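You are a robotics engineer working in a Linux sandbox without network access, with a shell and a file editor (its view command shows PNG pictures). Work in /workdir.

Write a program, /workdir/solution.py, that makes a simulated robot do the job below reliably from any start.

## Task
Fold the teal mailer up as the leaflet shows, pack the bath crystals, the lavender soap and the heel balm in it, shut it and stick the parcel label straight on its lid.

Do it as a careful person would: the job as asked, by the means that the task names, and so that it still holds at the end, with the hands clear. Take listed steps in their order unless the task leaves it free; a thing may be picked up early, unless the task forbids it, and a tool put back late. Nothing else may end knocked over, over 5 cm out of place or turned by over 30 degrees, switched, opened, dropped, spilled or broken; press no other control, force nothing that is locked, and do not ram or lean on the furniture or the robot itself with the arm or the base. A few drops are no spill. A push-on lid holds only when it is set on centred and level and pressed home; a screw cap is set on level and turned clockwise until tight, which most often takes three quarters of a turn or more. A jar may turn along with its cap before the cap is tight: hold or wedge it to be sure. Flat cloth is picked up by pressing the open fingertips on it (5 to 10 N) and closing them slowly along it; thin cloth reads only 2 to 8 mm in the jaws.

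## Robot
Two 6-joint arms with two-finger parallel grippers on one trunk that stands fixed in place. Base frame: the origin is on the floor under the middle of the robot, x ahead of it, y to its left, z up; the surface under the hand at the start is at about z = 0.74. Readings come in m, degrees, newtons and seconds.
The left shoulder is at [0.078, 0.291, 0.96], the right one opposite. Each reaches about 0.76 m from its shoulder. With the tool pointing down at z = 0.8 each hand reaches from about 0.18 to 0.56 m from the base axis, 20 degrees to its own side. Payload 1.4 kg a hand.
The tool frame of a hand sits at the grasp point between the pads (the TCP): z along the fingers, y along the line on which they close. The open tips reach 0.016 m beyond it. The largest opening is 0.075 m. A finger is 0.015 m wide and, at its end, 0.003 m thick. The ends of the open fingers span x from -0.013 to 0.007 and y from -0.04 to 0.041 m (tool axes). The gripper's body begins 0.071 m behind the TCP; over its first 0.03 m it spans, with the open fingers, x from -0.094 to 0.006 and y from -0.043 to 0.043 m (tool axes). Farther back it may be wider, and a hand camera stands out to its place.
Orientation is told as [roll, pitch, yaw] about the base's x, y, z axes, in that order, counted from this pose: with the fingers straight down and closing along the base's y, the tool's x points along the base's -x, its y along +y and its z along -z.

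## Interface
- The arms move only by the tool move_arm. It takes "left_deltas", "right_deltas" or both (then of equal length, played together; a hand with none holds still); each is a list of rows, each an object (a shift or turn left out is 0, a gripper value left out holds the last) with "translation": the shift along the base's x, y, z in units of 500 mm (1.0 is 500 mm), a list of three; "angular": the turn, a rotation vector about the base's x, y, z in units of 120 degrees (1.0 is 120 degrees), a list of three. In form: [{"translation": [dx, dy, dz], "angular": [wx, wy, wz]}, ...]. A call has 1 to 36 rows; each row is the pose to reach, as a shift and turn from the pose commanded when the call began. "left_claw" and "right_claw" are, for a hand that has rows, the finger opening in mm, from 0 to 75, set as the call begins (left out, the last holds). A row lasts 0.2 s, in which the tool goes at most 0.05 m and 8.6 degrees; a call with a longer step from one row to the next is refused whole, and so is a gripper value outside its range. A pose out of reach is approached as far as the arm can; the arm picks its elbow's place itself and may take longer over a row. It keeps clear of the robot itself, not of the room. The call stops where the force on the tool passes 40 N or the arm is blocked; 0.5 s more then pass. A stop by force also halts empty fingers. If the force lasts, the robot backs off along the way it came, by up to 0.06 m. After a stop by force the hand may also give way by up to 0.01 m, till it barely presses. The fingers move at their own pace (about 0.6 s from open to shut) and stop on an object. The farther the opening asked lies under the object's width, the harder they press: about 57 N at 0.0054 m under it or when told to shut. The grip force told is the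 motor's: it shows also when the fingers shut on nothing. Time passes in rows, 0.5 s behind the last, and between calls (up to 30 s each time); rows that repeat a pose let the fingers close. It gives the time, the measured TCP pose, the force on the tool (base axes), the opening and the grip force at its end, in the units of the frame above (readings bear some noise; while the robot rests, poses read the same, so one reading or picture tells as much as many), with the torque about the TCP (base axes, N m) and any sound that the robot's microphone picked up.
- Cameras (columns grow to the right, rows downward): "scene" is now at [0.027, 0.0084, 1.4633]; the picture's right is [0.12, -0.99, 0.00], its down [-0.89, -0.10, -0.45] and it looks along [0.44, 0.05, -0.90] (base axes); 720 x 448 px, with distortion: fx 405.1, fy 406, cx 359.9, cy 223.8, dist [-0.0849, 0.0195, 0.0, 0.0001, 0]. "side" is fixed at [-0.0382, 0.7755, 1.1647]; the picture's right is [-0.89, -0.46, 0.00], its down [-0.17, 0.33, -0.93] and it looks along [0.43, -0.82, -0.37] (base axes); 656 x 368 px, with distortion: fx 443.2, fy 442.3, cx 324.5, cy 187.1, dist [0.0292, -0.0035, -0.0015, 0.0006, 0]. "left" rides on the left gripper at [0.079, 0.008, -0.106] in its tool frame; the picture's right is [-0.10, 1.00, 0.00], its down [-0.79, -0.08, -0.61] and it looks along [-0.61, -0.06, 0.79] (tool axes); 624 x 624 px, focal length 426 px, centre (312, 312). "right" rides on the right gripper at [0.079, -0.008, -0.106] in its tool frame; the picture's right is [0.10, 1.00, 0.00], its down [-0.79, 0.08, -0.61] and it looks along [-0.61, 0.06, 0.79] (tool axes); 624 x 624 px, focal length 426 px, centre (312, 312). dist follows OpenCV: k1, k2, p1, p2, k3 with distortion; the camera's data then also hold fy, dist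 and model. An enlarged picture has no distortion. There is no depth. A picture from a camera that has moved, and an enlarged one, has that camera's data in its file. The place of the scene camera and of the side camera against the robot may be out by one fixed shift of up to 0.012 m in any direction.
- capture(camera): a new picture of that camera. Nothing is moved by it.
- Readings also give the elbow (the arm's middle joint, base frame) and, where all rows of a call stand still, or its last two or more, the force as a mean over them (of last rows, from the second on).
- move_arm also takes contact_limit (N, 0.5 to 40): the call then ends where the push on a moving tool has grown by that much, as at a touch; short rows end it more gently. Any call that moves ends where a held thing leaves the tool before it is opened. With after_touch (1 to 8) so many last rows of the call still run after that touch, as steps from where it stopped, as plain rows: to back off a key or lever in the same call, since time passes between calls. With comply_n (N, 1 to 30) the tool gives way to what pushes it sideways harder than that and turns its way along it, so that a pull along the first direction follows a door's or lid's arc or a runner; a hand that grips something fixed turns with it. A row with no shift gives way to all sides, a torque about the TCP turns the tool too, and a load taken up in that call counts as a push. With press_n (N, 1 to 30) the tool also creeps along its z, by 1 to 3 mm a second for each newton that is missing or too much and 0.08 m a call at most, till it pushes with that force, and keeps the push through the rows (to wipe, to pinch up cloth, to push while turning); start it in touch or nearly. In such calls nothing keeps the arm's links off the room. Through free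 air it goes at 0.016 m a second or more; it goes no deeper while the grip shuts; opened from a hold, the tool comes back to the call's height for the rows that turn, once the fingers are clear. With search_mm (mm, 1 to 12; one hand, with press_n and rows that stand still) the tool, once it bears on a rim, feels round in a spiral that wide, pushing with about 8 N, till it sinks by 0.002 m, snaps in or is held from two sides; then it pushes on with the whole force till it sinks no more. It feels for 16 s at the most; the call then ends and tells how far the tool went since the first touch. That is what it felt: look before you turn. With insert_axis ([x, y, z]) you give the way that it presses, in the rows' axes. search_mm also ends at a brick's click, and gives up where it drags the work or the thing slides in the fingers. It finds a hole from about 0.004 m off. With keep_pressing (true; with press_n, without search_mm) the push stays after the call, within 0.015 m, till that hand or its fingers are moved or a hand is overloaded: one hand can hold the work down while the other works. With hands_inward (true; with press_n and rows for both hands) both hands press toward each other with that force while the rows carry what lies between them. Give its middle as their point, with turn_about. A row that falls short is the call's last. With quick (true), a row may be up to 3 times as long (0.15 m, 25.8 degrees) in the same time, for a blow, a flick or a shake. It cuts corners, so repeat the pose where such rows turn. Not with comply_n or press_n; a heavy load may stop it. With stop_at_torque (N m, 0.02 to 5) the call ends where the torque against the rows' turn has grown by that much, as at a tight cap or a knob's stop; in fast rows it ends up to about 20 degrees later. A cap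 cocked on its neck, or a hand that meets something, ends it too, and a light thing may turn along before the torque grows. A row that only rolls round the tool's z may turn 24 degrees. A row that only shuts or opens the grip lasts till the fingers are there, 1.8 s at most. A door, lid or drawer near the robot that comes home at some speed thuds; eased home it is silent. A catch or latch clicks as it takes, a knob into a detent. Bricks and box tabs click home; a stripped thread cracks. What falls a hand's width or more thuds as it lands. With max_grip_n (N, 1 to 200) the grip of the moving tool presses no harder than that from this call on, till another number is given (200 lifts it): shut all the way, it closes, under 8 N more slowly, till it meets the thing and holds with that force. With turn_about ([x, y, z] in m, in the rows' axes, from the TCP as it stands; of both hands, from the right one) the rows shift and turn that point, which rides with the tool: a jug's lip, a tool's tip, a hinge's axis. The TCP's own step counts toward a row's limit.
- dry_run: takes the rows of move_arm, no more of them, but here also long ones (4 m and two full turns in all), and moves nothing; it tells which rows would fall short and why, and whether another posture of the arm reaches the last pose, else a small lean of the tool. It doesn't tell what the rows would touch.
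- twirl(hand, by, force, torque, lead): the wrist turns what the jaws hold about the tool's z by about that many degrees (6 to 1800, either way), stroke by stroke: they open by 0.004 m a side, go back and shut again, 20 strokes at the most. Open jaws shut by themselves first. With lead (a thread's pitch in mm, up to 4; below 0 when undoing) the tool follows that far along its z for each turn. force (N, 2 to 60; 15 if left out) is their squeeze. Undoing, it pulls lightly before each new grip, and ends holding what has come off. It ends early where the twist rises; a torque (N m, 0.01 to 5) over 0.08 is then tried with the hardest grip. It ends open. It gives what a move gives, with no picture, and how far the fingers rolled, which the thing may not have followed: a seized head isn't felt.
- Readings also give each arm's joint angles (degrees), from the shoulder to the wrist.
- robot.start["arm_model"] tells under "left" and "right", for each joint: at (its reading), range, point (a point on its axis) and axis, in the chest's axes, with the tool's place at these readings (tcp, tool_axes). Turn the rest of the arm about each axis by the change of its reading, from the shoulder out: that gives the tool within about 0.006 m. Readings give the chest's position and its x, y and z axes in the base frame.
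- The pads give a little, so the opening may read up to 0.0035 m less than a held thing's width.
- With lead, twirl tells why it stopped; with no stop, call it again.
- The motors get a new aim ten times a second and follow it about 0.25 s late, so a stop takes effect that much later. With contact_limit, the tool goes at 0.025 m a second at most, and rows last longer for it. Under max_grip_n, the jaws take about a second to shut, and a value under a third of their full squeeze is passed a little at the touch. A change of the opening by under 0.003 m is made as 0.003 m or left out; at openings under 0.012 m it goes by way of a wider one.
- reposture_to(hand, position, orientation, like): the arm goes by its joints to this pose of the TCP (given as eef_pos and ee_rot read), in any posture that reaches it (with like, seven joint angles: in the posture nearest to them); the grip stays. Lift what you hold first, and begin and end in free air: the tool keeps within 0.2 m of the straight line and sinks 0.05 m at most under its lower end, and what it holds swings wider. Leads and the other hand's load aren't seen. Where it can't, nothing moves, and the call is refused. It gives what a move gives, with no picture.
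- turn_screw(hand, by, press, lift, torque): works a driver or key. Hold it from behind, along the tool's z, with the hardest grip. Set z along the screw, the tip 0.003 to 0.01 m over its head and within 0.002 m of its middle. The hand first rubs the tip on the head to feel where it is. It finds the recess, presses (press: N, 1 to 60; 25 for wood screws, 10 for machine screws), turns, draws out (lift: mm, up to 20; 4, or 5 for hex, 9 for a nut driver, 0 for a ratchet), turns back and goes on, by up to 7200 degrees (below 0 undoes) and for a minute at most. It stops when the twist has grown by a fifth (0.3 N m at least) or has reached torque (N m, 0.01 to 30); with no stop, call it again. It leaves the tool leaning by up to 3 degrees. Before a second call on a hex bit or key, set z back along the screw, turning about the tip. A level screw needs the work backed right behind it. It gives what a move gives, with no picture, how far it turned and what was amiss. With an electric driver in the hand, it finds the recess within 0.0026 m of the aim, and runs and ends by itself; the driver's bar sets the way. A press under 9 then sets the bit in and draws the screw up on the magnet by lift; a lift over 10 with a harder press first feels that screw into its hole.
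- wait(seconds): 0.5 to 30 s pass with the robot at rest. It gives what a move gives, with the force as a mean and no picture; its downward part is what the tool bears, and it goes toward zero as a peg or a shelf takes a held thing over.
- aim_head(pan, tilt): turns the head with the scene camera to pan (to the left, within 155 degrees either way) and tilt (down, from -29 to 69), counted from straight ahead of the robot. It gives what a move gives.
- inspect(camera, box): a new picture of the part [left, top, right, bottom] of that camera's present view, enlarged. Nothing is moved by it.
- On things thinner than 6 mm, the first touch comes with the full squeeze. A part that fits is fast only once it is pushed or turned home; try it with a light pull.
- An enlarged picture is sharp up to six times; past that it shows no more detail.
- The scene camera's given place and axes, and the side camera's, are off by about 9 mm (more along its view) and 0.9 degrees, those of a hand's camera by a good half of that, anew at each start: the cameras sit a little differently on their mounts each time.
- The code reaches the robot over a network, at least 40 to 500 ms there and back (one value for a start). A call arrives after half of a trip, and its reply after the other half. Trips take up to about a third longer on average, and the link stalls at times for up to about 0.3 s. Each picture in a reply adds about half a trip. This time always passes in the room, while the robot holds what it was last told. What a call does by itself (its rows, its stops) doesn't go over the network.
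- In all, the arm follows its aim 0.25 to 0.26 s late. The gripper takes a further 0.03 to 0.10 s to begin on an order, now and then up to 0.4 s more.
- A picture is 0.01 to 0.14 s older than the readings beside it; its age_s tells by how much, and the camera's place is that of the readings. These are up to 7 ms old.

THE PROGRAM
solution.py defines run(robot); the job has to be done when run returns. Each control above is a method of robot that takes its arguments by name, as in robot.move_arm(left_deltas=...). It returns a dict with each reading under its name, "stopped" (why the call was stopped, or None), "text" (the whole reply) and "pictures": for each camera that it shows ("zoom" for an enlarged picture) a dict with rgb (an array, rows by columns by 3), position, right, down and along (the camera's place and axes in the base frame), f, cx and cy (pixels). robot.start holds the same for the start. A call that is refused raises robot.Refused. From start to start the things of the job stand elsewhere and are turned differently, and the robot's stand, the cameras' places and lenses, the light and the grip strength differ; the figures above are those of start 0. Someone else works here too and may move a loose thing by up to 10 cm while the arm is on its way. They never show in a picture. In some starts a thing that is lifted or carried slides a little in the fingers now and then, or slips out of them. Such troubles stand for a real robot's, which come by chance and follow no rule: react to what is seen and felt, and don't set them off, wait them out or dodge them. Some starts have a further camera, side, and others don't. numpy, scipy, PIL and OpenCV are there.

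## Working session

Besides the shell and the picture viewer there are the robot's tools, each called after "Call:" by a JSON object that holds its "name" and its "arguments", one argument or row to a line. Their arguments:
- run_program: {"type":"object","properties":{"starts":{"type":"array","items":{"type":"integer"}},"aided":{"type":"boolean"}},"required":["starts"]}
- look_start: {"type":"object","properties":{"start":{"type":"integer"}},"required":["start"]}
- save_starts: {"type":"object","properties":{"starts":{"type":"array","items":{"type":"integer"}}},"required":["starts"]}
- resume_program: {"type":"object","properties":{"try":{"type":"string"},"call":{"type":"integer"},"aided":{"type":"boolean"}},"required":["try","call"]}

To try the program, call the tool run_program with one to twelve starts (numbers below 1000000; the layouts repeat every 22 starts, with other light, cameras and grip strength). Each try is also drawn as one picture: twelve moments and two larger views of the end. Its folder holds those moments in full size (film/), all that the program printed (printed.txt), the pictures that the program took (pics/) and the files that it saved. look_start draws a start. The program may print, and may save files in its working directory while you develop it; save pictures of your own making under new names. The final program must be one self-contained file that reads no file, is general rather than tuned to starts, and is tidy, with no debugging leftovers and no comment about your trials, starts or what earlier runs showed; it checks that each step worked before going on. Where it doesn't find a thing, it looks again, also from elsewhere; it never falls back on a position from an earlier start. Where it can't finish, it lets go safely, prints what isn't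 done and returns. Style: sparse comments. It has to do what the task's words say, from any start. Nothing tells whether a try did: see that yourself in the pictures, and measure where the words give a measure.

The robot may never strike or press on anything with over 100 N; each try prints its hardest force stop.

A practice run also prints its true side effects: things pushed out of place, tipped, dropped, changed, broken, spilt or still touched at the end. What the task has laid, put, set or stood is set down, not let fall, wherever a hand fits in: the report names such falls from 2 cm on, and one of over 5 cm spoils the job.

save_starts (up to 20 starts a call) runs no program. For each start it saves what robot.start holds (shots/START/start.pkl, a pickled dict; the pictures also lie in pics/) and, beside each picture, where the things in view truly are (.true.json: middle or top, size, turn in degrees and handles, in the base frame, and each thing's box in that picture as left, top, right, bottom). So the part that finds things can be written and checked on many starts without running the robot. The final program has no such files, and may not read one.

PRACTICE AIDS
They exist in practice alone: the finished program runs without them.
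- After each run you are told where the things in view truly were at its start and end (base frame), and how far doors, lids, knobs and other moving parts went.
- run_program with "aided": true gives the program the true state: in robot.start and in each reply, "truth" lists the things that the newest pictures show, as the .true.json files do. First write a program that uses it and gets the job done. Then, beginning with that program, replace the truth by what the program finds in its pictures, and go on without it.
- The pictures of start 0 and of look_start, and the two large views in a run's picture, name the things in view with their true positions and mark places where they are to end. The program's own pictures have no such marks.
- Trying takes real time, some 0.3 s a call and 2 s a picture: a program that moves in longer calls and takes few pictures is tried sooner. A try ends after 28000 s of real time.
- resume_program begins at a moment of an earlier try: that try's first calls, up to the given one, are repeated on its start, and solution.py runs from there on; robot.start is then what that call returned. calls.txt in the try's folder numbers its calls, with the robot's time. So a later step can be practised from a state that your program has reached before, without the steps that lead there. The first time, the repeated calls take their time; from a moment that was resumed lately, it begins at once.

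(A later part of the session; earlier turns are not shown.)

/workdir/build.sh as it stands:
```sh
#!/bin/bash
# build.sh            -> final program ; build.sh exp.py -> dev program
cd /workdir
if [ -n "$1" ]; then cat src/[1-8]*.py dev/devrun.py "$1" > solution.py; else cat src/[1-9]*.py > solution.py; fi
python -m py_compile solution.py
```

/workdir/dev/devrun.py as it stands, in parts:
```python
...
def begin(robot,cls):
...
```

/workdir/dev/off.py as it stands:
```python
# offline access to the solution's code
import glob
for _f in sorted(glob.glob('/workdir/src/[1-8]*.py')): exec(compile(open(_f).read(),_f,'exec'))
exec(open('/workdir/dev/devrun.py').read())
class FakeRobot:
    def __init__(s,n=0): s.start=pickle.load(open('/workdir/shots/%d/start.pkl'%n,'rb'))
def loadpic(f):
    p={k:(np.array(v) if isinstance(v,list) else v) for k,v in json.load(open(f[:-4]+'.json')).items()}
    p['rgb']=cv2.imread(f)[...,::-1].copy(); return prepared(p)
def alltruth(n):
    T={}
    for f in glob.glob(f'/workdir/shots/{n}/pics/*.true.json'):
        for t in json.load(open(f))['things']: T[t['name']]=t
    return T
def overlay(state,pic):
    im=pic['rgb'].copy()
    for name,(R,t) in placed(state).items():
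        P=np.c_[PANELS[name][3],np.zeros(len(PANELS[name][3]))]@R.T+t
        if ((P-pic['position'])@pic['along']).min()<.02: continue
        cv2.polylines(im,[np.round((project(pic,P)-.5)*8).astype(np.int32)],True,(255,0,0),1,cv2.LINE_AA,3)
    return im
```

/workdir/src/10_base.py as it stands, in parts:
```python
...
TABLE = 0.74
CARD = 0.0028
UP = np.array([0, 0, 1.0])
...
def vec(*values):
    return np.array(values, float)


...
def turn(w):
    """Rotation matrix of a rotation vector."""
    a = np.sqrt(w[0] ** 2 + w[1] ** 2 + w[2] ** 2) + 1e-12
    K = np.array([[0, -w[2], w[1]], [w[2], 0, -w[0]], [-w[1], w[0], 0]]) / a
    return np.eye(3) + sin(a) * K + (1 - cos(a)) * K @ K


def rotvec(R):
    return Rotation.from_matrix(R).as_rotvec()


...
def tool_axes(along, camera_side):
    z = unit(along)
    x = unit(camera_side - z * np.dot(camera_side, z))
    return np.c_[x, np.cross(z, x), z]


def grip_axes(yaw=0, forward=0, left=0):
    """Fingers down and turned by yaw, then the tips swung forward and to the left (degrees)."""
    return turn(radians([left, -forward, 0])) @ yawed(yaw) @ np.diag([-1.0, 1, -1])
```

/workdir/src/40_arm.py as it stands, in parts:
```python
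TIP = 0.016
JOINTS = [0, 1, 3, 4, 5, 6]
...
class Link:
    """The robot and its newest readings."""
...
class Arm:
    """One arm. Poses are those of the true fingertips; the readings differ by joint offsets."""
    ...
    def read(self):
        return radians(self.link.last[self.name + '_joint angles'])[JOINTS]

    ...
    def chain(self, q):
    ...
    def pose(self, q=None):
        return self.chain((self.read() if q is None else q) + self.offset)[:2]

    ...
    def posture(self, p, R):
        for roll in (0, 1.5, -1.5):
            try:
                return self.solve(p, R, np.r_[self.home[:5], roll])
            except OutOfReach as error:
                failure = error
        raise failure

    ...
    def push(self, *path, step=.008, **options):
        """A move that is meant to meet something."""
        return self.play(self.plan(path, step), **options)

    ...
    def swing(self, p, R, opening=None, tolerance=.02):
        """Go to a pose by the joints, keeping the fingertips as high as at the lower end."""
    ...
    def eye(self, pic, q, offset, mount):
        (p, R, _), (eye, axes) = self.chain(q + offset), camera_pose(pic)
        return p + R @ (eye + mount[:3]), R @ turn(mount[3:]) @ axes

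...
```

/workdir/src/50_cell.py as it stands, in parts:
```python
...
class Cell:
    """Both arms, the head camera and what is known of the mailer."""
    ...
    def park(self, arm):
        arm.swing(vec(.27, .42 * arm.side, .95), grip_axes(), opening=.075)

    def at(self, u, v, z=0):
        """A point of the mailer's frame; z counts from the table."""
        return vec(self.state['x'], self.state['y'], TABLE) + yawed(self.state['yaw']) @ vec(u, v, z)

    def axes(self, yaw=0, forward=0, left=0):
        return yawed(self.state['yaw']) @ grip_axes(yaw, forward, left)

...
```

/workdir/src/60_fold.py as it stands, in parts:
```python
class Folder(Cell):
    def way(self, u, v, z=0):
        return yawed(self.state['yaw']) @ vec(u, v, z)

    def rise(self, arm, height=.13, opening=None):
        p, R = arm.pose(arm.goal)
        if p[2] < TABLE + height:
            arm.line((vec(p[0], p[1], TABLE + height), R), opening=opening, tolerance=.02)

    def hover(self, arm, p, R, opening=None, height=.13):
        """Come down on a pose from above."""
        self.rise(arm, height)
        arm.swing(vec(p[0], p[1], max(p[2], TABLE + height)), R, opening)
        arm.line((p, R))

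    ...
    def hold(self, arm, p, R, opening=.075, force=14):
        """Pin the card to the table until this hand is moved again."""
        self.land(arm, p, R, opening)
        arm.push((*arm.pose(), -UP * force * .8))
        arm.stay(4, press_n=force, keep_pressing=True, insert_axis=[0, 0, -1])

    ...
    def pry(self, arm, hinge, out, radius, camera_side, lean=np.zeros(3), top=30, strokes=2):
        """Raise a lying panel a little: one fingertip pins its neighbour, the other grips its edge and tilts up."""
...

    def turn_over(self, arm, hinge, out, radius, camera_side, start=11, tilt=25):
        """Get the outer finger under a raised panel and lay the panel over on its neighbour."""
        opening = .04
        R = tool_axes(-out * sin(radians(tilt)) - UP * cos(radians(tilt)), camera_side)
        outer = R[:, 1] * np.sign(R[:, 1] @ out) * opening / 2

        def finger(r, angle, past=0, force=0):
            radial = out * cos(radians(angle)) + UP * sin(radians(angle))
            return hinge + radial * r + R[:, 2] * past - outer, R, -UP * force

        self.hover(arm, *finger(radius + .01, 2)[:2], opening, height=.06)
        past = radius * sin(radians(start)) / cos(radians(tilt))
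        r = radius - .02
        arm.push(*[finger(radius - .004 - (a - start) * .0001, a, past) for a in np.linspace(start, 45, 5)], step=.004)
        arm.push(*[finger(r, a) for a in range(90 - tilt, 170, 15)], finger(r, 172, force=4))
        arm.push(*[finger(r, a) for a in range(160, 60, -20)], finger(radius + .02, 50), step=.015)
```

View /workdir/pics/m.png

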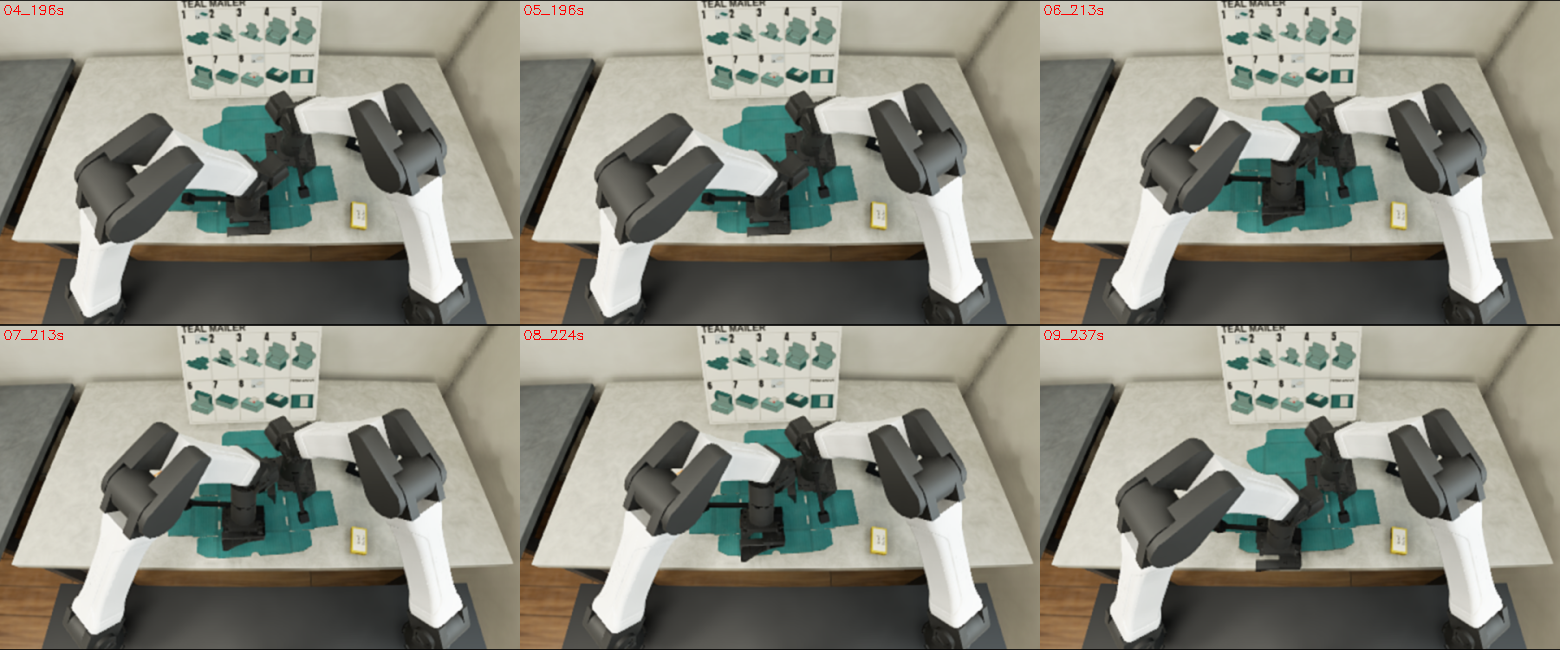

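```bash
cd /workdir
cat > dev/e.py <<'EOF'
import re
def run(robot):
    job=begin(robot,Folder); L,R=job.arms[1],job.arms[-1]
    job.state=dict(x=.4,y=0,yaw=0)
    L.swing(vec(.36,.25,.93),grip_axes(-30,10)); R.swing(vec(.36,-.25,.93),grip_axes(30,10))
    rng=np.random.default_rng(0); data=[]; t0=time.time()
    def row(a,p,A):
        p0,R0,_=a.chain(a.aim); return {'translation':list((p-p0-(A[:,2]-R0[:,2])*TIP)/.5),'angular':list(degrees(rotvec(A@R0.T))/120)}
    while len(data)<160:
        P={}
        try:
            for s,a in job.arms.items():
                A=grip_axes(-s*rng.choice([0,0,90,90,45,-30]),rng.uniform(-10,40),-s*rng.uniform(-5,35))
                p=vec(rng.uniform(.3,.46),0,rng.uniform(.84,.92))
                a.posture(p+vec(0,s*.2,0),A); a.posture(p+vec(0,s*.0,0),A); P[s]=p,A
        except OutOfReach: continue
        rows={a.name+'_deltas':[row(a,P[s][0]+vec(0,s*y,0),P[s][1]) for y in (.22,*np.arange(.15,-.001,-.005))] for s,a in job.arms.items()}
        try: r=robot.dry_run(**rows)
        except robot.Refused as e: print('refused',e); continue
        if len(data)<2: print(r['text'][:900],time.time()-t0)
        data.append((P,r['text']))
    pickle.dump(data,open('guard.pkl','wb'))
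EOF
./build.sh dev/e.py
```

```text
(no output)
```

Call:
{"name": "run_program", "arguments": {
  "starts": [0],
  "aided": true
}}

```text
start 0: the program ran to its end; ended at 51 s after 162 calls; force stops 0; side effects: none; picture: runs/038_start0/film.png
truly, at the start (base frame, m): teal mailer middle [0.345, 0.034, 0.741], turned -94.0 degrees; bath crystals middle [0.48, 0.276, 0.748], turned -140.0 degrees; teal mailer inside top [0.349, 0.034, 0.743], turned -94.0 degrees; lavender soap middle [0.407, 0.4, 0.748], turned 60.0 degrees; heel balm middle [0.299, -0.25, 0.748], turned -10.0 degrees; parcel label middle [0.506, -0.308, 0.815], turned -117.0 degrees; teal mailer right front ear middle [0.249, -0.081, 0.741], turned to -0.0 degrees (shut 90.0, open 0.0); teal mailer right outer wall middle [0.338, -0.096, 0.741], turned to -0.0 degrees (shut 90.0, open 0.0); teal mailer right wall top middle [0.335, -0.13, 0.741], turned to 0.0 degrees (shut 90.0, open 0.0); teal mailer front wall middle [0.255, 0.04, 0.741], turned to 0.0 degrees (shut 90.0, open 0.0); teal mailer left front ear middle [0.264, 0.161, 0.741], turned to -0.0 degrees (shut 90.0, open 0.0); teal mailer left outer wall middle [0.353, 0.164, 0.741], turned to -0.0 degrees (shut 90.0, open 0.0); teal mailer right inner wall middle [0.333, -0.165, 0.741], turned to 0.0 degrees (shut 90.0, open 0.0); teal mailer left wall top middle [0.356, 0.199, 0.741], turned to 0.0 degrees (shut 90.0, open 0.0); teal mailer left inner wall middle [0.358, 0.233, 0.741], turned to 0.0 degrees (shut 90.0, open 0.0); teal mailer right back ear middle [0.427, -0.092, 0.741], turned to 0.0 degrees (shut 90.0, open 0.0)
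truly, at the end (base frame, m): teal mailer middle [0.345, 0.034, 0.741], turned -94.0 degrees; bath crystals middle [0.48, 0.276, 0.748], turned -140.0 degrees; teal mailer inside top [0.349, 0.034, 0.743], turned -94.0 degrees; lavender soap middle [0.407, 0.4, 0.748], turned 60.0 degrees; heel balm middle [0.299, -0.25, 0.748], turned -10.0 degrees; parcel label middle [0.506, -0.308, 0.815], turned -117.0 degrees; teal mailer left inner wall middle [0.358, 0.233, 0.741], turned to 0.0 degrees (shut 90.0, open 0.0); teal mailer left wall top middle [0.356, 0.199, 0.741], turned to 0.0 degrees (shut 90.0, open 0.0); teal mailer left outer wall middle [0.353, 0.164, 0.741], turned to -0.0 degrees (shut 90.0, open 0.0); teal mailer right inner wall middle [0.333, -0.165, 0.741], turned to 0.0 degrees (shut 90.0, open 0.0); teal mailer left front ear middle [0.264, 0.161, 0.741], turned to -0.0 degrees (shut 90.0, open 0.0); teal mailer right wall top middle [0.335, -0.13, 0.741], turned to 0.0 degrees (shut 90.0, open 0.0); teal mailer left back ear middle [0.442, 0.15, 0.741], turned to 0.0 degrees (shut 90.0, open 0.0); teal mailer right outer wall middle [0.338, -0.096, 0.741], turned to -0.0 degrees (shut 90.0, open 0.0); label feeder middle [0.536, -0.324, 0.777], turned -117.0 degrees; teal mailer right back ear middle [0.427, -0.092, 0.741], turned to 0.0 degrees (shut 90.0, open 0.0)
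truly, parts that move: teal mailer right front ear turns from 90 (shut) to 0 (open) degrees: -0 at the start, -0 to -0 on the way, -0 at the end; teal mailer right outer wall turns from 90 (shut) to 0 (open) degrees: -0 at the start, -0 to -0 on the way, -0 at the end; teal mailer right wall top turns from 90 (shut) to 0 (open) degrees: 0 at the start, 0 to 0 on the way, 0 at the end; teal mailer front wall turns from 90 (shut) to 0 (open) degrees: 0 at the start, 0 to 0 on the way, 0 at the end; teal mailer left front ear turns from 90 (shut) to 0 (open) degrees: -0 at the start, -0 to -0 on the way, -0 at the end; teal mailer left outer wall turns from 90 (shut) to 0 (open) degrees: -0 at the start, -0 to -0 on the way, -0 at the end; teal mailer right inner wall turns from 90 (shut) to 0 (open) degrees: 0 at the start, 0 to 0 on the way, 0 at the end; teal mailer left wall top turns from 90 (shut) to 0 (open) degrees: 0 at the start, 0 to 0 on the way, 0 at the end
every row is in reach 0.29703521728515625
every row is in reach 0.5998132228851318
```

```bash
cd /workdir; python - <<'EOF'
import pickle,collections,re
d=pickle.load(open('runs/038_start0/guard.pkl','rb'))
c=collections.Counter(re.sub(r'[\d.]+','#',t)[:150] for _,t in d)
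for k,v in c.most_common(6): print(v,k)
print([t[:500] for _,t in d if 'other' in t][:2])
EOF
```

```text
129 every row is in reach
24 left hand would fall short: row # (row #: the arm would meet the other arm; short by # m and # degrees; another posture of the arm reaches the last po
7 right hand would fall short: row # (row #: the arm would meet the other arm; short by # m and # degrees; another posture of the arm reaches the last p
['left hand would fall short: row 29 (row 29: the arm would meet the other arm; short by 0.003 m and 0.0 degrees; another posture of the arm reaches the last pose)', 'left hand would fall short: row 32 (row 32: the arm would meet the other arm; short by 0.004 m and 0.0 degrees; another posture of the arm reaches the last pose)\nright hand would fall short: row 31 (row 31: the arm would meet the other arm; short by 0.005 m and 0.0 degrees; another posture of the arm reaches the last pose)']
```

```bash
cd /workdir; cat > dev/e.py <<'EOF'
def run(robot):
    job=begin(robot,Folder); L,R=job.arms[1],job.arms[-1]
    job.state=dict(x=.4,y=0,yaw=0)
    L.swing(vec(.33,.33,.90),grip_axes(-30,10)); R.swing(vec(.36,-.25,.93),grip_axes(30,10))
    rng=np.random.default_rng(0); data=[]
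    def row(a,p,A):
        p0,R0,_=a.chain(a.aim); return {'translation':list((p-p0-(A[:,2]-R0[:,2])*TIP)/.5),'angular':list(degrees(rotvec(A@R0.T))/120)}
    for ax in ((0,0,0),(0,20,10),(0,40,0),(90,0,0),(90,0,30),(90,20,20),(45,15,15),(0,10,35),(-30,10,0),(60,-10,20)):
      R.swing(vec(.38,-.1,.85),grip_axes(*ax)); n=0
      while n<25:
        try:
            A=grip_axes(-rng.choice([0,0,90,90,45,-30]),rng.uniform(-15,40),-rng.uniform(-15,35))
            p=vec(rng.uniform(.28,.46),0,rng.uniform(.83,.93))
            L.posture(p+vec(0,.24,0),A); L.posture(p+vec(0,-.04,0),A)
        except OutOfReach: continue
        ys=[.24,*np.arange(.2,-.041,-.008)]
        try: r=robot.dry_run(left_deltas=[row(L,p+vec(0,y,0),A) for y in ys])
        except robot.Refused as e: print('refused',e); continue
        n+=1; data.append((R.read(),p,A,ys,r['text']))
    pickle.dump(data,open('guard.pkl','wb'))
EOF
./build.sh dev/e.py
cat > dev/clear.py <<'EOF'
# sphere model of an arm, for offline design
def spheres(arm,q,W=.075):
    R,t,P,Rs=np.eye(3),np.zeros(3),[],[]
    for point,axis,angle in zip(arm.points,arm.axes,q-arm.home):
        P.append(R@point+t); step=turn(axis*angle); R,t=R@step,t+R@(point-step@point); Rs.append(R)
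    tip,A=R@arm.tip+t,R@arm.tool
    S=[(P[2]+(P[3]-P[2])*k,0) for k in (.2,.4,.6,.8)]+[(P[3],1)]
    a5=Rs[3]@arm.axes[4]; c=P[5]-A[:,2]*.036; a5=a5*np.sign(a5@(P[4]-c))
    S+=[(c+a5*.06,2),(c+a5*.035-(c-P[3])*.5,3),(c,4),(P[5]+A[:,2]*.02,4)]
    T=lambda x,y,L:tip+A@vec(x,y,-L)
    S+=[(T(x,y,.085),5) for x in(-.075,-.044,-.012) for y in(-.027,.027)]
    S+=[(T(.078,0,.126),6),(T(.035,0,.125),7)]
    S+=[(T(x,y*W/2,L),8) for y in(-1,1) for x,L in((0,.005),(-.008,.025),(-.035,.04),(-.005,.05),(-.065,.06))]
    return np.array([s[0] for s in S]),np.array([s[1] for s in S])
RAD=vec(.035,.04,.032,.03,.032,.025,.024,.012,.009)
def gap(aL,qL,aR,qR,rad=None,WL=.075,WR=.075):
    rad=RAD if rad is None else rad
    (a,i),(b,j)=spheres(aL,qL,WL),spheres(aR,qR,WR)
    return (norm(a[:,None]-b[None],axis=2)-rad[i][:,None]-rad[j][None]).min()
EOF
cat > dev/t.py <<'EOF'
exec(open('/workdir/dev/off.py').read()); exec(open('/workdir/dev/clear.py').read())
import re
job=Cell(FakeRobot()); L,R=job.arms[1],job.arms[-1]
D=[]
for qR,p,A,ys,t in pickle.load(open('runs/039_start0/guard.pkl','rb')):
    m=re.search(r'row (\d+): the arm would meet the other arm; short by ([\d.]+)',t)
    if m and int(m[1])>2: D.append((spheres(L,L.posture(p+vec(0,ys[int(m[1])-1]+float(m[2]),0),A)),spheres(R,qR)))
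print(len(D))
DD=[(norm(a[:,None]-b[None],axis=2),i,j) for (a,i),(b,j) in D]
f=lambda r:np.array([(d-r[i][:,None]-r[j][None]).min() for d,i,j in DD])
print(f(RAD).mean(),f(RAD).std())
r=optimize.least_squares(lambda r:np.r_[f(r),.3*(r-RAD-.008)],RAD+.008).x
print(r,f(r).std(),np.percentile(f(r),[2,10,50,90,98]))
EOF
```

```text
(no output)
```

Call:
{"name": "run_program", "arguments": {
  "starts": [0],
  "aided": true
}}

```text
start 0: the program ran to its end; ended at 101 s after 262 calls; force stops 0; side effects: none; picture: runs/039_start0/film.png
truly, at the start (base frame, m): teal mailer middle [0.345, 0.034, 0.741], turned -94.0 degrees; bath crystals middle [0.48, 0.276, 0.748], turned -140.0 degrees; teal mailer inside top [0.349, 0.034, 0.743], turned -94.0 degrees; lavender soap middle [0.407, 0.4, 0.748], turned 60.0 degrees; heel balm middle [0.299, -0.25, 0.748], turned -10.0 degrees; parcel label middle [0.506, -0.308, 0.815], turned -117.0 degrees; teal mailer right front ear middle [0.249, -0.081, 0.741], turned to -0.0 degrees (shut 90.0, open 0.0); teal mailer right outer wall middle [0.338, -0.096, 0.741], turned to -0.0 degrees (shut 90.0, open 0.0); teal mailer right wall top middle [0.335, -0.13, 0.741], turned to 0.0 degrees (shut 90.0, open 0.0); teal mailer front wall middle [0.255, 0.04, 0.741], turned to 0.0 degrees (shut 90.0, open 0.0); teal mailer left front ear middle [0.264, 0.161, 0.741], turned to -0.0 degrees (shut 90.0, open 0.0); teal mailer left outer wall middle [0.353, 0.164, 0.741], turned to -0.0 degrees (shut 90.0, open 0.0); teal mailer right inner wall middle [0.333, -0.165, 0.741], turned to 0.0 degrees (shut 90.0, open 0.0); teal mailer left wall top middle [0.356, 0.199, 0.741], turned to 0.0 degrees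 (shut 90.0, open 0.0); teal mailer left inner wall middle [0.358, 0.233, 0.741], turned to 0.0 degrees (shut 90.0, open 0.0); teal mailer right back ear middle [0.427, -0.092, 0.741], turned to 0.0 degrees (shut 90.0, open 0.0)
truly, at the end (base frame, m): teal mailer middle [0.345, 0.034, 0.741], turned -94.0 degrees; bath crystals middle [0.48, 0.276, 0.748], turned -140.0 degrees; teal mailer inside top [0.349, 0.034, 0.743], turned -94.0 degrees; lavender soap middle [0.407, 0.4, 0.748], turned 60.0 degrees; heel balm middle [0.299, -0.25, 0.748], turned -10.0 degrees; parcel label middle [0.506, -0.308, 0.815], turned -117.0 degrees; teal mailer right outer wall middle [0.338, -0.096, 0.741], turned to -0.0 degrees (shut 90.0, open 0.0); teal mailer right back ear middle [0.427, -0.092, 0.741], turned to 0.0 degrees (shut 90.0, open 0.0); teal mailer right wall top middle [0.335, -0.13, 0.741], turned to 0.0 degrees (shut 90.0, open 0.0); teal mailer right inner wall middle [0.333, -0.165, 0.741], turned to 0.0 degrees (shut 90.0, open 0.0); teal mailer right front ear middle [0.249, -0.081, 0.741], turned to -0.0 degrees (shut 90.0, open 0.0); teal mailer right lid wing middle [0.519, -0.087, 0.741], turned to 0.0 degrees (shut 90.0, open 0.0); teal mailer back wall middle [0.436, 0.029, 0.741], turned to -0.0 degrees (shut 90.0, open 0.0); teal mailer left inner wall middle [0.358, 0.233, 0.741], turned to 0.0 degrees (shut 90.0, open 0.0); teal mailer left wall top middle [0.356, 0.199, 0.741], turned to 0.0 degrees (shut 90.0, open 0.0); teal mailer lid middle [0.525, 0.023, 0.741], turned to -0.0 degrees (shut 90.0, open 0.0)
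truly, parts that move: teal mailer right front ear turns from 90 (shut) to 0 (open) degrees: -0 at the start, -0 to -0 on the way, -0 at the end; teal mailer right outer wall turns from 90 (shut) to 0 (open) degrees: -0 at the start, -0 to -0 on the way, -0 at the end; teal mailer right wall top turns from 90 (shut) to 0 (open) degrees: 0 at the start, 0 to 0 on the way, 0 at the end; teal mailer front wall turns from 90 (shut) to 0 (open) degrees: 0 at the start, 0 to 0 on the way, 0 at the end; teal mailer left front ear turns from 90 (shut) to 0 (open) degrees: -0 at the start, -0 to -0 on the way, -0 at the end; teal mailer left outer wall turns from 90 (shut) to 0 (open) degrees: -0 at the start, -0 to -0 on the way, -0 at the end; teal mailer right inner wall turns from 90 (shut) to 0 (open) degrees: 0 at the start, 0 to 0 on the way, 0 at the end; teal mailer left wall top turns from 90 (shut) to 0 (open) degrees: 0 at the start, 0 to 0 on the way, 0 at the end
```

```bash
cd /workdir; python dev/t.py
```

```text
128
-0.0006398852868489581 0.015495313955165858
[0.0445 0.0538 0.04   0.0321 0.0381 0.0126 0.0206 0.0127 0.0062] 0.007277870143066684 [-0.013  -0.0091 -0.0001  0.0083  0.0151]
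```

```bash
cd /workdir; sed -i 's/^RAD=.*/RAD=vec(.0445,.0538,.04,.0321,.0381,.0126,.0206,.0127,.0062)/' dev/clear.py
cat > dev/kin.py <<'EOF'
# offline kinematic replay: reach, arm-arm gap, table clearance
exec(open('/workdir/dev/off.py').read()); exec(open('/workdir/dev/clear.py').read())
LOG={'gap':1,'body':1,'rows':0,'calls':0}
def hand_points(W):
    P=[(x,y,-L) for x in(-.094,-.044,.006) for y in(-.043,.043) for L in(.079,.11)]
    P+=[(x,y,-L) for x in(.06,.095) for y in(-.025,.025) for L in(.111,.141)]
    P+=[(-.095,s*(W/2+t),-.062) for s in(-1,1) for t in(0,.015)]
    return np.array(P)
def _play(self,plans,**o):
    n=len(next(iter(plans.values()))); stop=None; job=self.job
    for a in job.arms.values():
        if a.name+'_claw' in o: a.W=o[a.name+'_claw']/1e3
    if 'contact_limit' in o: n=max(1,n-3); stop='touch'
    LOG['calls']+=(n+35)//36
    for k in range(n):
        for a,plan in plans.items():
            a.goal,a.load=plan[k]; a.aim=a.goal
            p,R=a.pose(); LOG['body']=min(LOG['body'],((hand_points(a.W)@R.T+p)[:,2]-TABLE).min())
            if job.watch: job.watch(a,p,R)
        L,R=job.arms[1],job.arms[-1]; LOG['rows']+=1
        LOG['gap']=min(LOG['gap'],gap(L,L.goal,R,R.goal,WL=L.W,WR=R.W))
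    return stop
Link.play=_play
Arm.read=lambda s:s.goal if hasattr(s,'goal') else radians(s.link.last[s.name+'_joint angles'])[JOINTS]
Arm.width=lambda s:s.W+.02
Arm.settle=lambda s,*a:None
Link.call=lambda s,name,**k:s.last
def fake(cls,x=.39,y=0,yaw=0):
    job=cls(FakeRobot()); job.link.job=job; job.state=dict(x=x,y=y,yaw=yaw); job.watch=None
    for a in job.arms.values(): a.W=.075
    for a in job.arms.values(): job.park(a)
    return job
def step(name,f):
    LOG.update(gap=1,body=1,rows=0,calls=0)
    try: f(); e=''
    except Trouble as err: e='!! '+str(err)
    print('%-12s gap %4.0f body %4.0f rows %d calls %d %s'%(name,LOG['gap']*1e3,LOG['body']*1e3,LOG['rows'],LOG['calls'],e))
EOF
python - <<'EOF'
s=open('src/60_fold.py').read()
i=s.index('    def turn_over')
s=s[:i]+'''    def pin(self, side, u, v=.075, force=25):
        """Hold the blank with both fingertips of one hand, which leans away from the other."""
        self.hold(self.arms[side], self.at(u, v * side, CARD + .003), self.axes(-90 * side, 0, -30 * side), force=force)

    def turn_over(self, arm, hinge, out, radius, camera_side, lean, start=16, tilt=27, force=2.5):
        """Get the outer finger under a raised panel and lay the panel over on its neighbour."""
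        opening = .04
        R = tool_axes(-out * sin(radians(tilt)) - UP * cos(radians(tilt)) + lean, camera_side)
        outer = R[:, 1] * np.sign(R[:, 1] @ out) * opening / 2
        along = -out * sin(radians(tilt)) - UP * cos(radians(tilt))

        def finger(r, angle, past=0, onward=0, inward=0):
            radial = out * cos(radians(angle)) + UP * sin(radians(angle))
            tangent = UP * cos(radians(angle)) - out * sin(radians(angle))
            return hinge + radial * r + along * past - outer, R, tangent * onward - radial * inward

        self.hover(arm, *finger(radius + .012, 5)[:2], opening)
        past = (radius * sin(radians(start)) - .004) / cos(radians(tilt))
        r = radius - .02
        arm.push(finger(radius - .002, start, past), step=.006)
        for a in (25, 35, 45):
            arm.push(finger(radius - .003, a, past, force, force * .6), step=.004)
        for a in (63, 80, 100, 120, 140, 160):
            arm.push(finger(r, a, 0, force))
        arm.push(finger(r, 170, 0, 6))
        for a in (160,140,120,100,80,100,120,140,160): arm.push(finger(r,a))
        arm.push(*[finger(r, a) for a in range(160, 60, -20)], finger(radius + .02, 50), step=.015)
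'''
open('src/60_fold.py','w').write(s)
EOF
cat > dev/t.py <<'EOF'
exec(open('/workdir/dev/kin.py').read())
for x,y in ((.39,0),(.41,.1),(.37,-.06)):
    job=fake(Folder,x,y); L,R=job.arms[1],job.arms[-1]; print(x,y)
    F=lambda:(job.at(-.059,.06),job.way(-1,0),.063,job.way(0,1))
    step('pry',lambda:(job.pry(L,*F()),job.rise(L),job.park(L)))
    step('pin',lambda:job.pin(-1,.052))
    step('turn',lambda:job.turn_over(L,*F(),job.way(0,-.3)))
EOF
python dev/t.py
```

```text
0.39 0
pry          gap  299 body   46 rows 159 calls 10 
pin          gap  424 body   54 rows 43 calls 5 
turn         gap   55 body   59 rows 81 calls 23 
0.41 0.1
pry          gap  396 body   46 rows 159 calls 10 
pin          gap  332 body   54 rows 47 calls 5 
turn         gap   55 body   59 rows 80 calls 23 
0.37 -0.06
pry          gap  238 body   46 rows 163 calls 10 
pin          gap  481 body   54 rows 43 calls 5 
turn         gap   55 body   59 rows 81 calls 23 
```

```bash
cd /workdir; ls; ls src dev; wc -l src/*.py dev/*.py; cat build.sh
```

```text
__pycache__
build.sh
dev
geo.py
pics
runs
shots
solution.py
src
start0
summ.py
dev:
calres0.pkl
calres19.pkl
clear.py
dbg.py
devrun.py
e.py
kin.py
lay.py
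lib0.py
load.py
mont.py
off.py
p.py
t.py
vis.py

src:
10_base.py
20_blank.py
30_vision.py
40_arm.py
50_cell.py
60_fold.py
   60 src/10_base.py
   79 src/20_blank.py
  146 src/30_vision.py
  185 src/40_arm.py
   94 src/50_cell.py
  103 src/60_fold.py
   19 dev/clear.py
   25 dev/dbg.py
   57 dev/devrun.py
   20 dev/e.py
   37 dev/kin.py
   28 dev/lay.py
  106 dev/lib0.py
    1 dev/load.py
   14 dev/mont.py
   21 dev/off.py
   20 dev/p.py
    7 dev/t.py
  197 dev/vis.py
 1219 total
#!/bin/bash
# build.sh            -> final program ; build.sh exp.py -> dev program
cd /workdir
if [ -n "$1" ]; then cat src/[1-8]*.py dev/devrun.py "$1" > solution.py; else cat src/[1-9]*.py > solution.py; fi
python -m py_compile solution.py
```

```bash
cd /workdir; cat src/10_base.py src/20_blank.py src/30_vision.py
```

```text
"""Fold a card mailer, pack three cartons in it, shut it and stick the parcel label on its lid."""
import cv2
import numpy as np
from numpy import cos, degrees, radians, sin
from numpy.linalg import norm
from scipy import ndimage, optimize
from scipy.spatial.transform import Rotation

TABLE = 0.74
CARD = 0.0028
UP = np.array([0, 0, 1.0])
SIDES = {1: 'L', -1: 'R'}


class Trouble(Exception):
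    """A step did not go as it should."""


class OutOfReach(Trouble):
    pass


def vec(*values):
    return np.array(values, float)


def unit(v):
    return np.asarray(v, float) / norm(v)


def turn(w):
    """Rotation matrix of a rotation vector."""
    a = np.sqrt(w[0] ** 2 + w[1] ** 2 + w[2] ** 2) + 1e-12
    K = np.array([[0, -w[2], w[1]], [w[2], 0, -w[0]], [-w[1], w[0], 0]]) / a
    return np.eye(3) + sin(a) * K + (1 - cos(a)) * K @ K


def rotvec(R):
    return Rotation.from_matrix(R).as_rotvec()


def yawed(angle):
    return turn(UP * radians(angle))


def wrapped(angle, period=360):
    return (angle + period / 2) % period - period / 2


def tool_axes(along, camera_side):
    z = unit(along)
    x = unit(camera_side - z * np.dot(camera_side, z))
    return np.c_[x, np.cross(z, x), z]


def grip_axes(yaw=0, forward=0, left=0):
    """Fingers down and turned by yaw, then the tips swung forward and to the left (degrees)."""
    return turn(radians([left, -forward, 0])) @ yawed(yaw) @ np.diag([-1.0, 1, -1])


def mirrored(half):
    return half + [(u, -v) for u, v in half[::-1]]


def blank_panels():
    """Parent, point on the crease, crease axis and outline of each panel; u runs forward, v left."""
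    ear = [(61, 95), (62, 145), (65, 149), (104, 149), (118, 123), (120, 95)]
    wing = [(124, 87.3), (127, 100), (133, 111), (143, 122), (157, 132), (171, 140.3), (210, 140.3), (228, 87.3)]
    panels = {
        'base': (None, (0, 0), (0, 0), mirrored([(-59, 98), (59, 98)])),
        'front': ('base', (-59, 0), (0, 1), mirrored([(-111, 0), (-114, 8), (-122, 11), (-122, 95), (-59, 95)])),
        'back': ('base', (59, 0), (0, -1), mirrored([(59, 95), (122, 95)])),
        'lid': ('back', (122, 0), (0, -1), mirrored([(122, 87.3), (235.5, 87.3)])),
        'tuck': ('lid', (235.5, 0), (0, -1), mirrored([(235.5, 82), (272, 82), (281, 79.5), (288.5, 72), (291.5, 62)])),
    }
    paired = {
        'front ear': ('front', 95, [(-u, v) for u, v in ear]),
        'back ear': ('back', 95, ear),
        'outer': ('base', 98, [(-60.3, 98), (-60.3, 161.3), (60.3, 161.3), (60.3, 98)]),
        'top': ('outer', 161.3, [(-56, 161.3), (-56, 168), (56, 168), (56, 161.3)]),
        'inner': ('top', 168, [(-56, 168), (-53, 228.5), (53, 228.5), (56, 168)]),
        'wing': ('lid', 87.3, wing),
    }
    for side, tag in SIDES.items():
        for name, (parent, crease, shape) in paired.items():
            parent = parent if parent in panels else parent + tag
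            panels[name + tag] = (parent, (0, side * crease), (side, 0), [(u, side * v) for u, v in shape])
    for name, (parent, at, axis, shape) in panels.items():
        shape = np.array(shape) / 1000
        if cv2.contourArea(shape.astype(np.float32), True) < 0:
            shape = shape[::-1]
        panels[name] = (parent, vec(*at, 0) / 1000, vec(*axis, 0), shape)
    return panels


def rim_samples(shape, gap=0.004):
    points, normals = [], []
    for a, b in zip(shape, np.roll(shape, -1, 0)):
        count = int(norm(b - a) / gap)
        for k in range(count):
            points.append([*(a + (b - a) * (k + .5) / count), 0])
            normals.append(unit([(b - a)[1], (a - b)[0], 0]))
    return np.array(points), np.array(normals)


PANELS = blank_panels()
RIMS = {name: rim_samples(panel[3]) for name, panel in PANELS.items()}


def placed(state):
    """Turn and shift of each panel, for a state of x, y, yaw and crease angles."""
    frames = {'base': (yawed(state['yaw']), vec(state['x'], state['y'], TABLE + state.get('z', 0) + CARD / 2))}
    for name, (parent, at, axis, _) in PANELS.items():
        if parent:
            R, t = frames[parent]
            fold = turn(axis * radians(state.get(name, 0)))
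            frames[name] = (R @ fold, t + R @ (at - fold @ at))
    return frames


def in_polygon(shape, points):
    a, b = shape[:, None], np.roll(shape, -1, 0)[:, None]
    spans = (a[..., 1] > points[:, 1]) != (b[..., 1] > points[:, 1])
    at = a[..., 0] + (points[:, 1] - a[..., 1]) * (b[..., 0] - a[..., 0]) / (b[..., 1] - a[..., 1] + 1e-12)
    return (spans & (points[:, 0] < at)).sum(0) % 2 == 1


def ray_hits(frames, eye, points, skip=None):
    """Least fraction of the way from the eye to each point at which a panel is met."""
    best = np.full(len(points), np.inf)
    for name, (R, t) in frames.items():
        if name != skip:
            e, d = (eye - t) @ R, (points - eye) @ R
            k = (np.sign(e[2]) * CARD / 2 - e[2]) / (d[:, 2] + 1e-12)
            hit = (k > 0) & in_polygon(PANELS[name][3], e[:2] + k[:, None] * d[:, :2])
            best = np.where(hit, np.minimum(best, k), best)
    return best


def project(pic, points):
    d = np.asarray(points, float) - pic['position']
    depth = np.maximum(d @ pic['along'], 1e-3)
    x, y = d @ pic['right'] / depth, d @ pic['down'] / depth
    if 'dist' in pic:
        k1, k2, p1, p2, k3 = pic['dist']
        r = x * x + y * y
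        gain = 1 + k1 * r + k2 * r ** 2 + k3 * r ** 3
        x, y = x * gain + 2 * p1 * x * y + p2 * (r + 2 * x * x), y * gain + p1 * (r + 2 * y * y) + 2 * p2 * x * y
    return np.stack([pic['f'] * x + pic['cx'], pic.get('fy', pic['f']) * y + pic['cy']], -1)


def camera_pose(pic):
    return np.array(pic['position']), np.c_[pic['right'], pic['down'], pic['along']]


def with_pose(pic, p, R):
    return dict(pic, position=p, right=R[:, 0], down=R[:, 1], along=R[:, 2])


def moved_camera(pic, change):
    p, R = camera_pose(pic)
    return with_pose(pic, p + change[:3], turn(change[3:]) @ R)


def prepared(pic):
    """The picture with its teal strength and teal mask."""
    rgb = cv2.GaussianBlur(pic['rgb'].astype(np.float32), (0, 0), .7)
    r, g, b = rgb[..., 0], rgb[..., 1], rgb[..., 2]
    mask = (g > 1.45 * r + 6) & (b > 1.25 * r + 4) & (g > .75 * b) & (b > .65 * g)
    return dict(pic, teal=np.minimum(g, 1.15 * b) - r, mask=mask.astype(np.float32))


def sample(image, uv):
    return ndimage.map_coordinates(image, [uv[..., 1] - .5, uv[..., 0] - .5], order=1, mode='nearest')


def plan_view(pic, image, centre, cells, size, height=TABLE):
    """A square map of a level plane: rows run along x, columns along y."""
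    steps = (np.arange(cells) - (cells - 1) / 2) * size
    x, y = np.meshgrid(centre[0] + steps, centre[1] + steps, indexing='ij')
    uv = project(pic, np.stack([x, y, np.full_like(x, height)], -1)).astype(np.float32) - .5
    return cv2.remap(image, uv[..., 0], uv[..., 1], cv2.INTER_LINEAR)


def match_flat(pic, yaws, centre=(.45, 0), size=.004, cells=301):
    """Rough place of the flat blank in a picture, and the teal area that speaks for it."""
    votes = plan_view(pic, 2 * pic['mask'] - 1, centre, cells, size)
    best, half = (0, None), 80
    for yaw in yaws:
        stencil = np.zeros((2 * half + 1, 2 * half + 1), np.uint8)
        for *_, shape in PANELS.values():
            corners = shape @ yawed(yaw)[:2, :2].T / size + half
            cv2.fillPoly(stencil, [np.round(corners[:, ::-1] * 8).astype(np.int32)], 1, shift=3)
        weights = 2.0 * stencil - cv2.dilate(stencil, np.ones((13, 13), np.uint8))
        score = cv2.filter2D(votes, -1, weights.astype(np.float32), borderType=cv2.BORDER_CONSTANT)
        cell = np.array(np.unravel_index(score.argmax(), score.shape))
        if score.max() * size ** 2 > best[0]:
            x, y = centre + (cell - (cells - 1) / 2) * size
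            best = (score.max() * size ** 2, {'x': x, 'y': y, 'yaw': yaw})
    return best


def outline(state, pic):
    """The mailer's outline in a picture: panel, points on it, pixels and outward normals."""
    frames, eye = placed(state), pic['position']
    corner = np.array(pic['rgb'].shape[1::-1]) - 4
    for name, (R, t) in frames.items():
        local, normals = RIMS[name]
        local = local + UP * np.sign((eye - t) @ R[:, 2]) * CARD / 2
        points, normals = local @ R.T + t, normals @ R.T
        tangents = np.cross(R[:, 2], normals)
        outward = np.cross(tangents, points - eye)
        outward /= norm(outward, axis=1)[:, None]
        facing = (outward * normals).sum(1)
        outward *= np.sign(facing)[:, None]
        uv = project(pic, points)
        ok = ((points - eye) @ pic['along'] > .03) & (uv > 4).all(1) & (uv < corner).all(1) & (abs(facing) > .12)
        ok &= ray_hits(frames, eye, points, name) > .995
        for gap in (.0015, .005):
            ok &= np.isinf(ray_hits(frames, eye, points + outward * gap))
        if ok.any():
            n = (project(pic, points + tangents * .001) - uv)[:, ::-1] * (1, -1)
            sign = np.sign(((project(pic, points + outward * .001) - uv) * n).sum(1))
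            yield name, local[ok], uv[ok], (n * (sign / (norm(n, axis=1) + 1e-9))[:, None])[ok]


def find_edges(pic, uv, normals, reach):
    """The nearest fall from teal to something else along each normal."""
    steps = np.arange(-reach - 4, reach + 4.01, .5)
    line = uv[:, None] + steps[:, None] * normals[:, None]
    teal, mask = sample(pic['teal'], line), sample(pic['mask'], line)
    fall = teal[:, 6:-10] - teal[:, 10:-6]
    good = (mask[:, 2:-14] > .5) & (mask[:, 16:] < .5) & (fall > 6) & (fall > .25 * teal[:, 2:-14])
    good[:, 1:-1] &= (fall[:, 1:-1] >= fall[:, :-2]) & (fall[:, 1:-1] > fall[:, 2:])
    good[:, [0, -1]] = False
    at, row = steps[8:-8], np.arange(len(uv))
    k = np.where(good, abs(at), 1e9).argmin(1).clip(1, len(at) - 2)
    a, b, c = fall[row, k - 1], fall[row, k], fall[row, k + 1]
    offset = at[k] + .25 * (a - c) / np.minimum(a - 2 * b + c, -1e-6)
    return uv + offset[:, None] * normals, good.any(1)


def fit_outline(views, start, sigma, reaches=(24, 16, 10, 6, 4, 3)):
    """Lay the outlines of views(x) = [(state, pic), ...] on teal edges: x, covariance, share that fits."""
    start, sigma = np.array(start, float), np.array(sigma, float)
    x = start.copy()
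    for reach in reaches:
        seen, total = [], 0
        for state, pic in views(x):
            seen.append([])
            for name, local, uv, normals in outline(state, pic):
                found, ok = find_edges(pic, uv, normals, reach)
                seen[-1].append((name, local[ok], found[ok], normals[ok]))
                total += len(uv)

        def misses(x):
            parts = [np.zeros(0)]
            for (state, pic), edges in zip(views(x), seen):
                frames = placed(state)
                for name, local, found, normals in edges:
                    R, t = frames[name]
                    parts.append(((project(pic, local @ R.T + t) - found) * normals).sum(1))
            return np.concatenate(parts)

        miss = misses(x)
        J = np.array([(misses(x + d * sigma * 1e-3) - miss) * 1e3 for d in np.eye(len(x))]).T
        step = np.zeros(len(x))
        for _ in range(6):
            weight = .25 / (1 + ((miss + J @ step) / max(.7, reach / 4)) ** 2) ** 2
            H = (J.T * weight) @ J + np.eye(len(x))
            step = -np.linalg.solve(H, (J.T * weight) @ miss + (x - start) / sigma)
        x = x + step * sigma
    return x, np.linalg.inv(H) * np.outer(sigma, sigma), (abs(miss + J @ step) < 1.5).sum() / max(total, 60)


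def eye_over_blank(pic, state, reaches):
    """The camera's pose in the flat blank's frame, the weights of its errors, and the share that fits."""
    change, cov, share = fit_outline(lambda x: [(state, moved_camera(pic, x))], np.zeros(6), [.03] * 3 + [.08] * 3, reaches)
    p, R = camera_pose(moved_camera(pic, change))
    frame = yawed(state['yaw'])
    both = np.kron(np.eye(2), frame)
    cov = both.T @ cov @ both + np.diag([.0012 ** 2] * 3 + [.003 ** 2] * 3)
    return frame.T @ (p - vec(state['x'], state['y'], TABLE)), frame.T @ R, np.linalg.cholesky(np.linalg.inv(cov)).T, share
```

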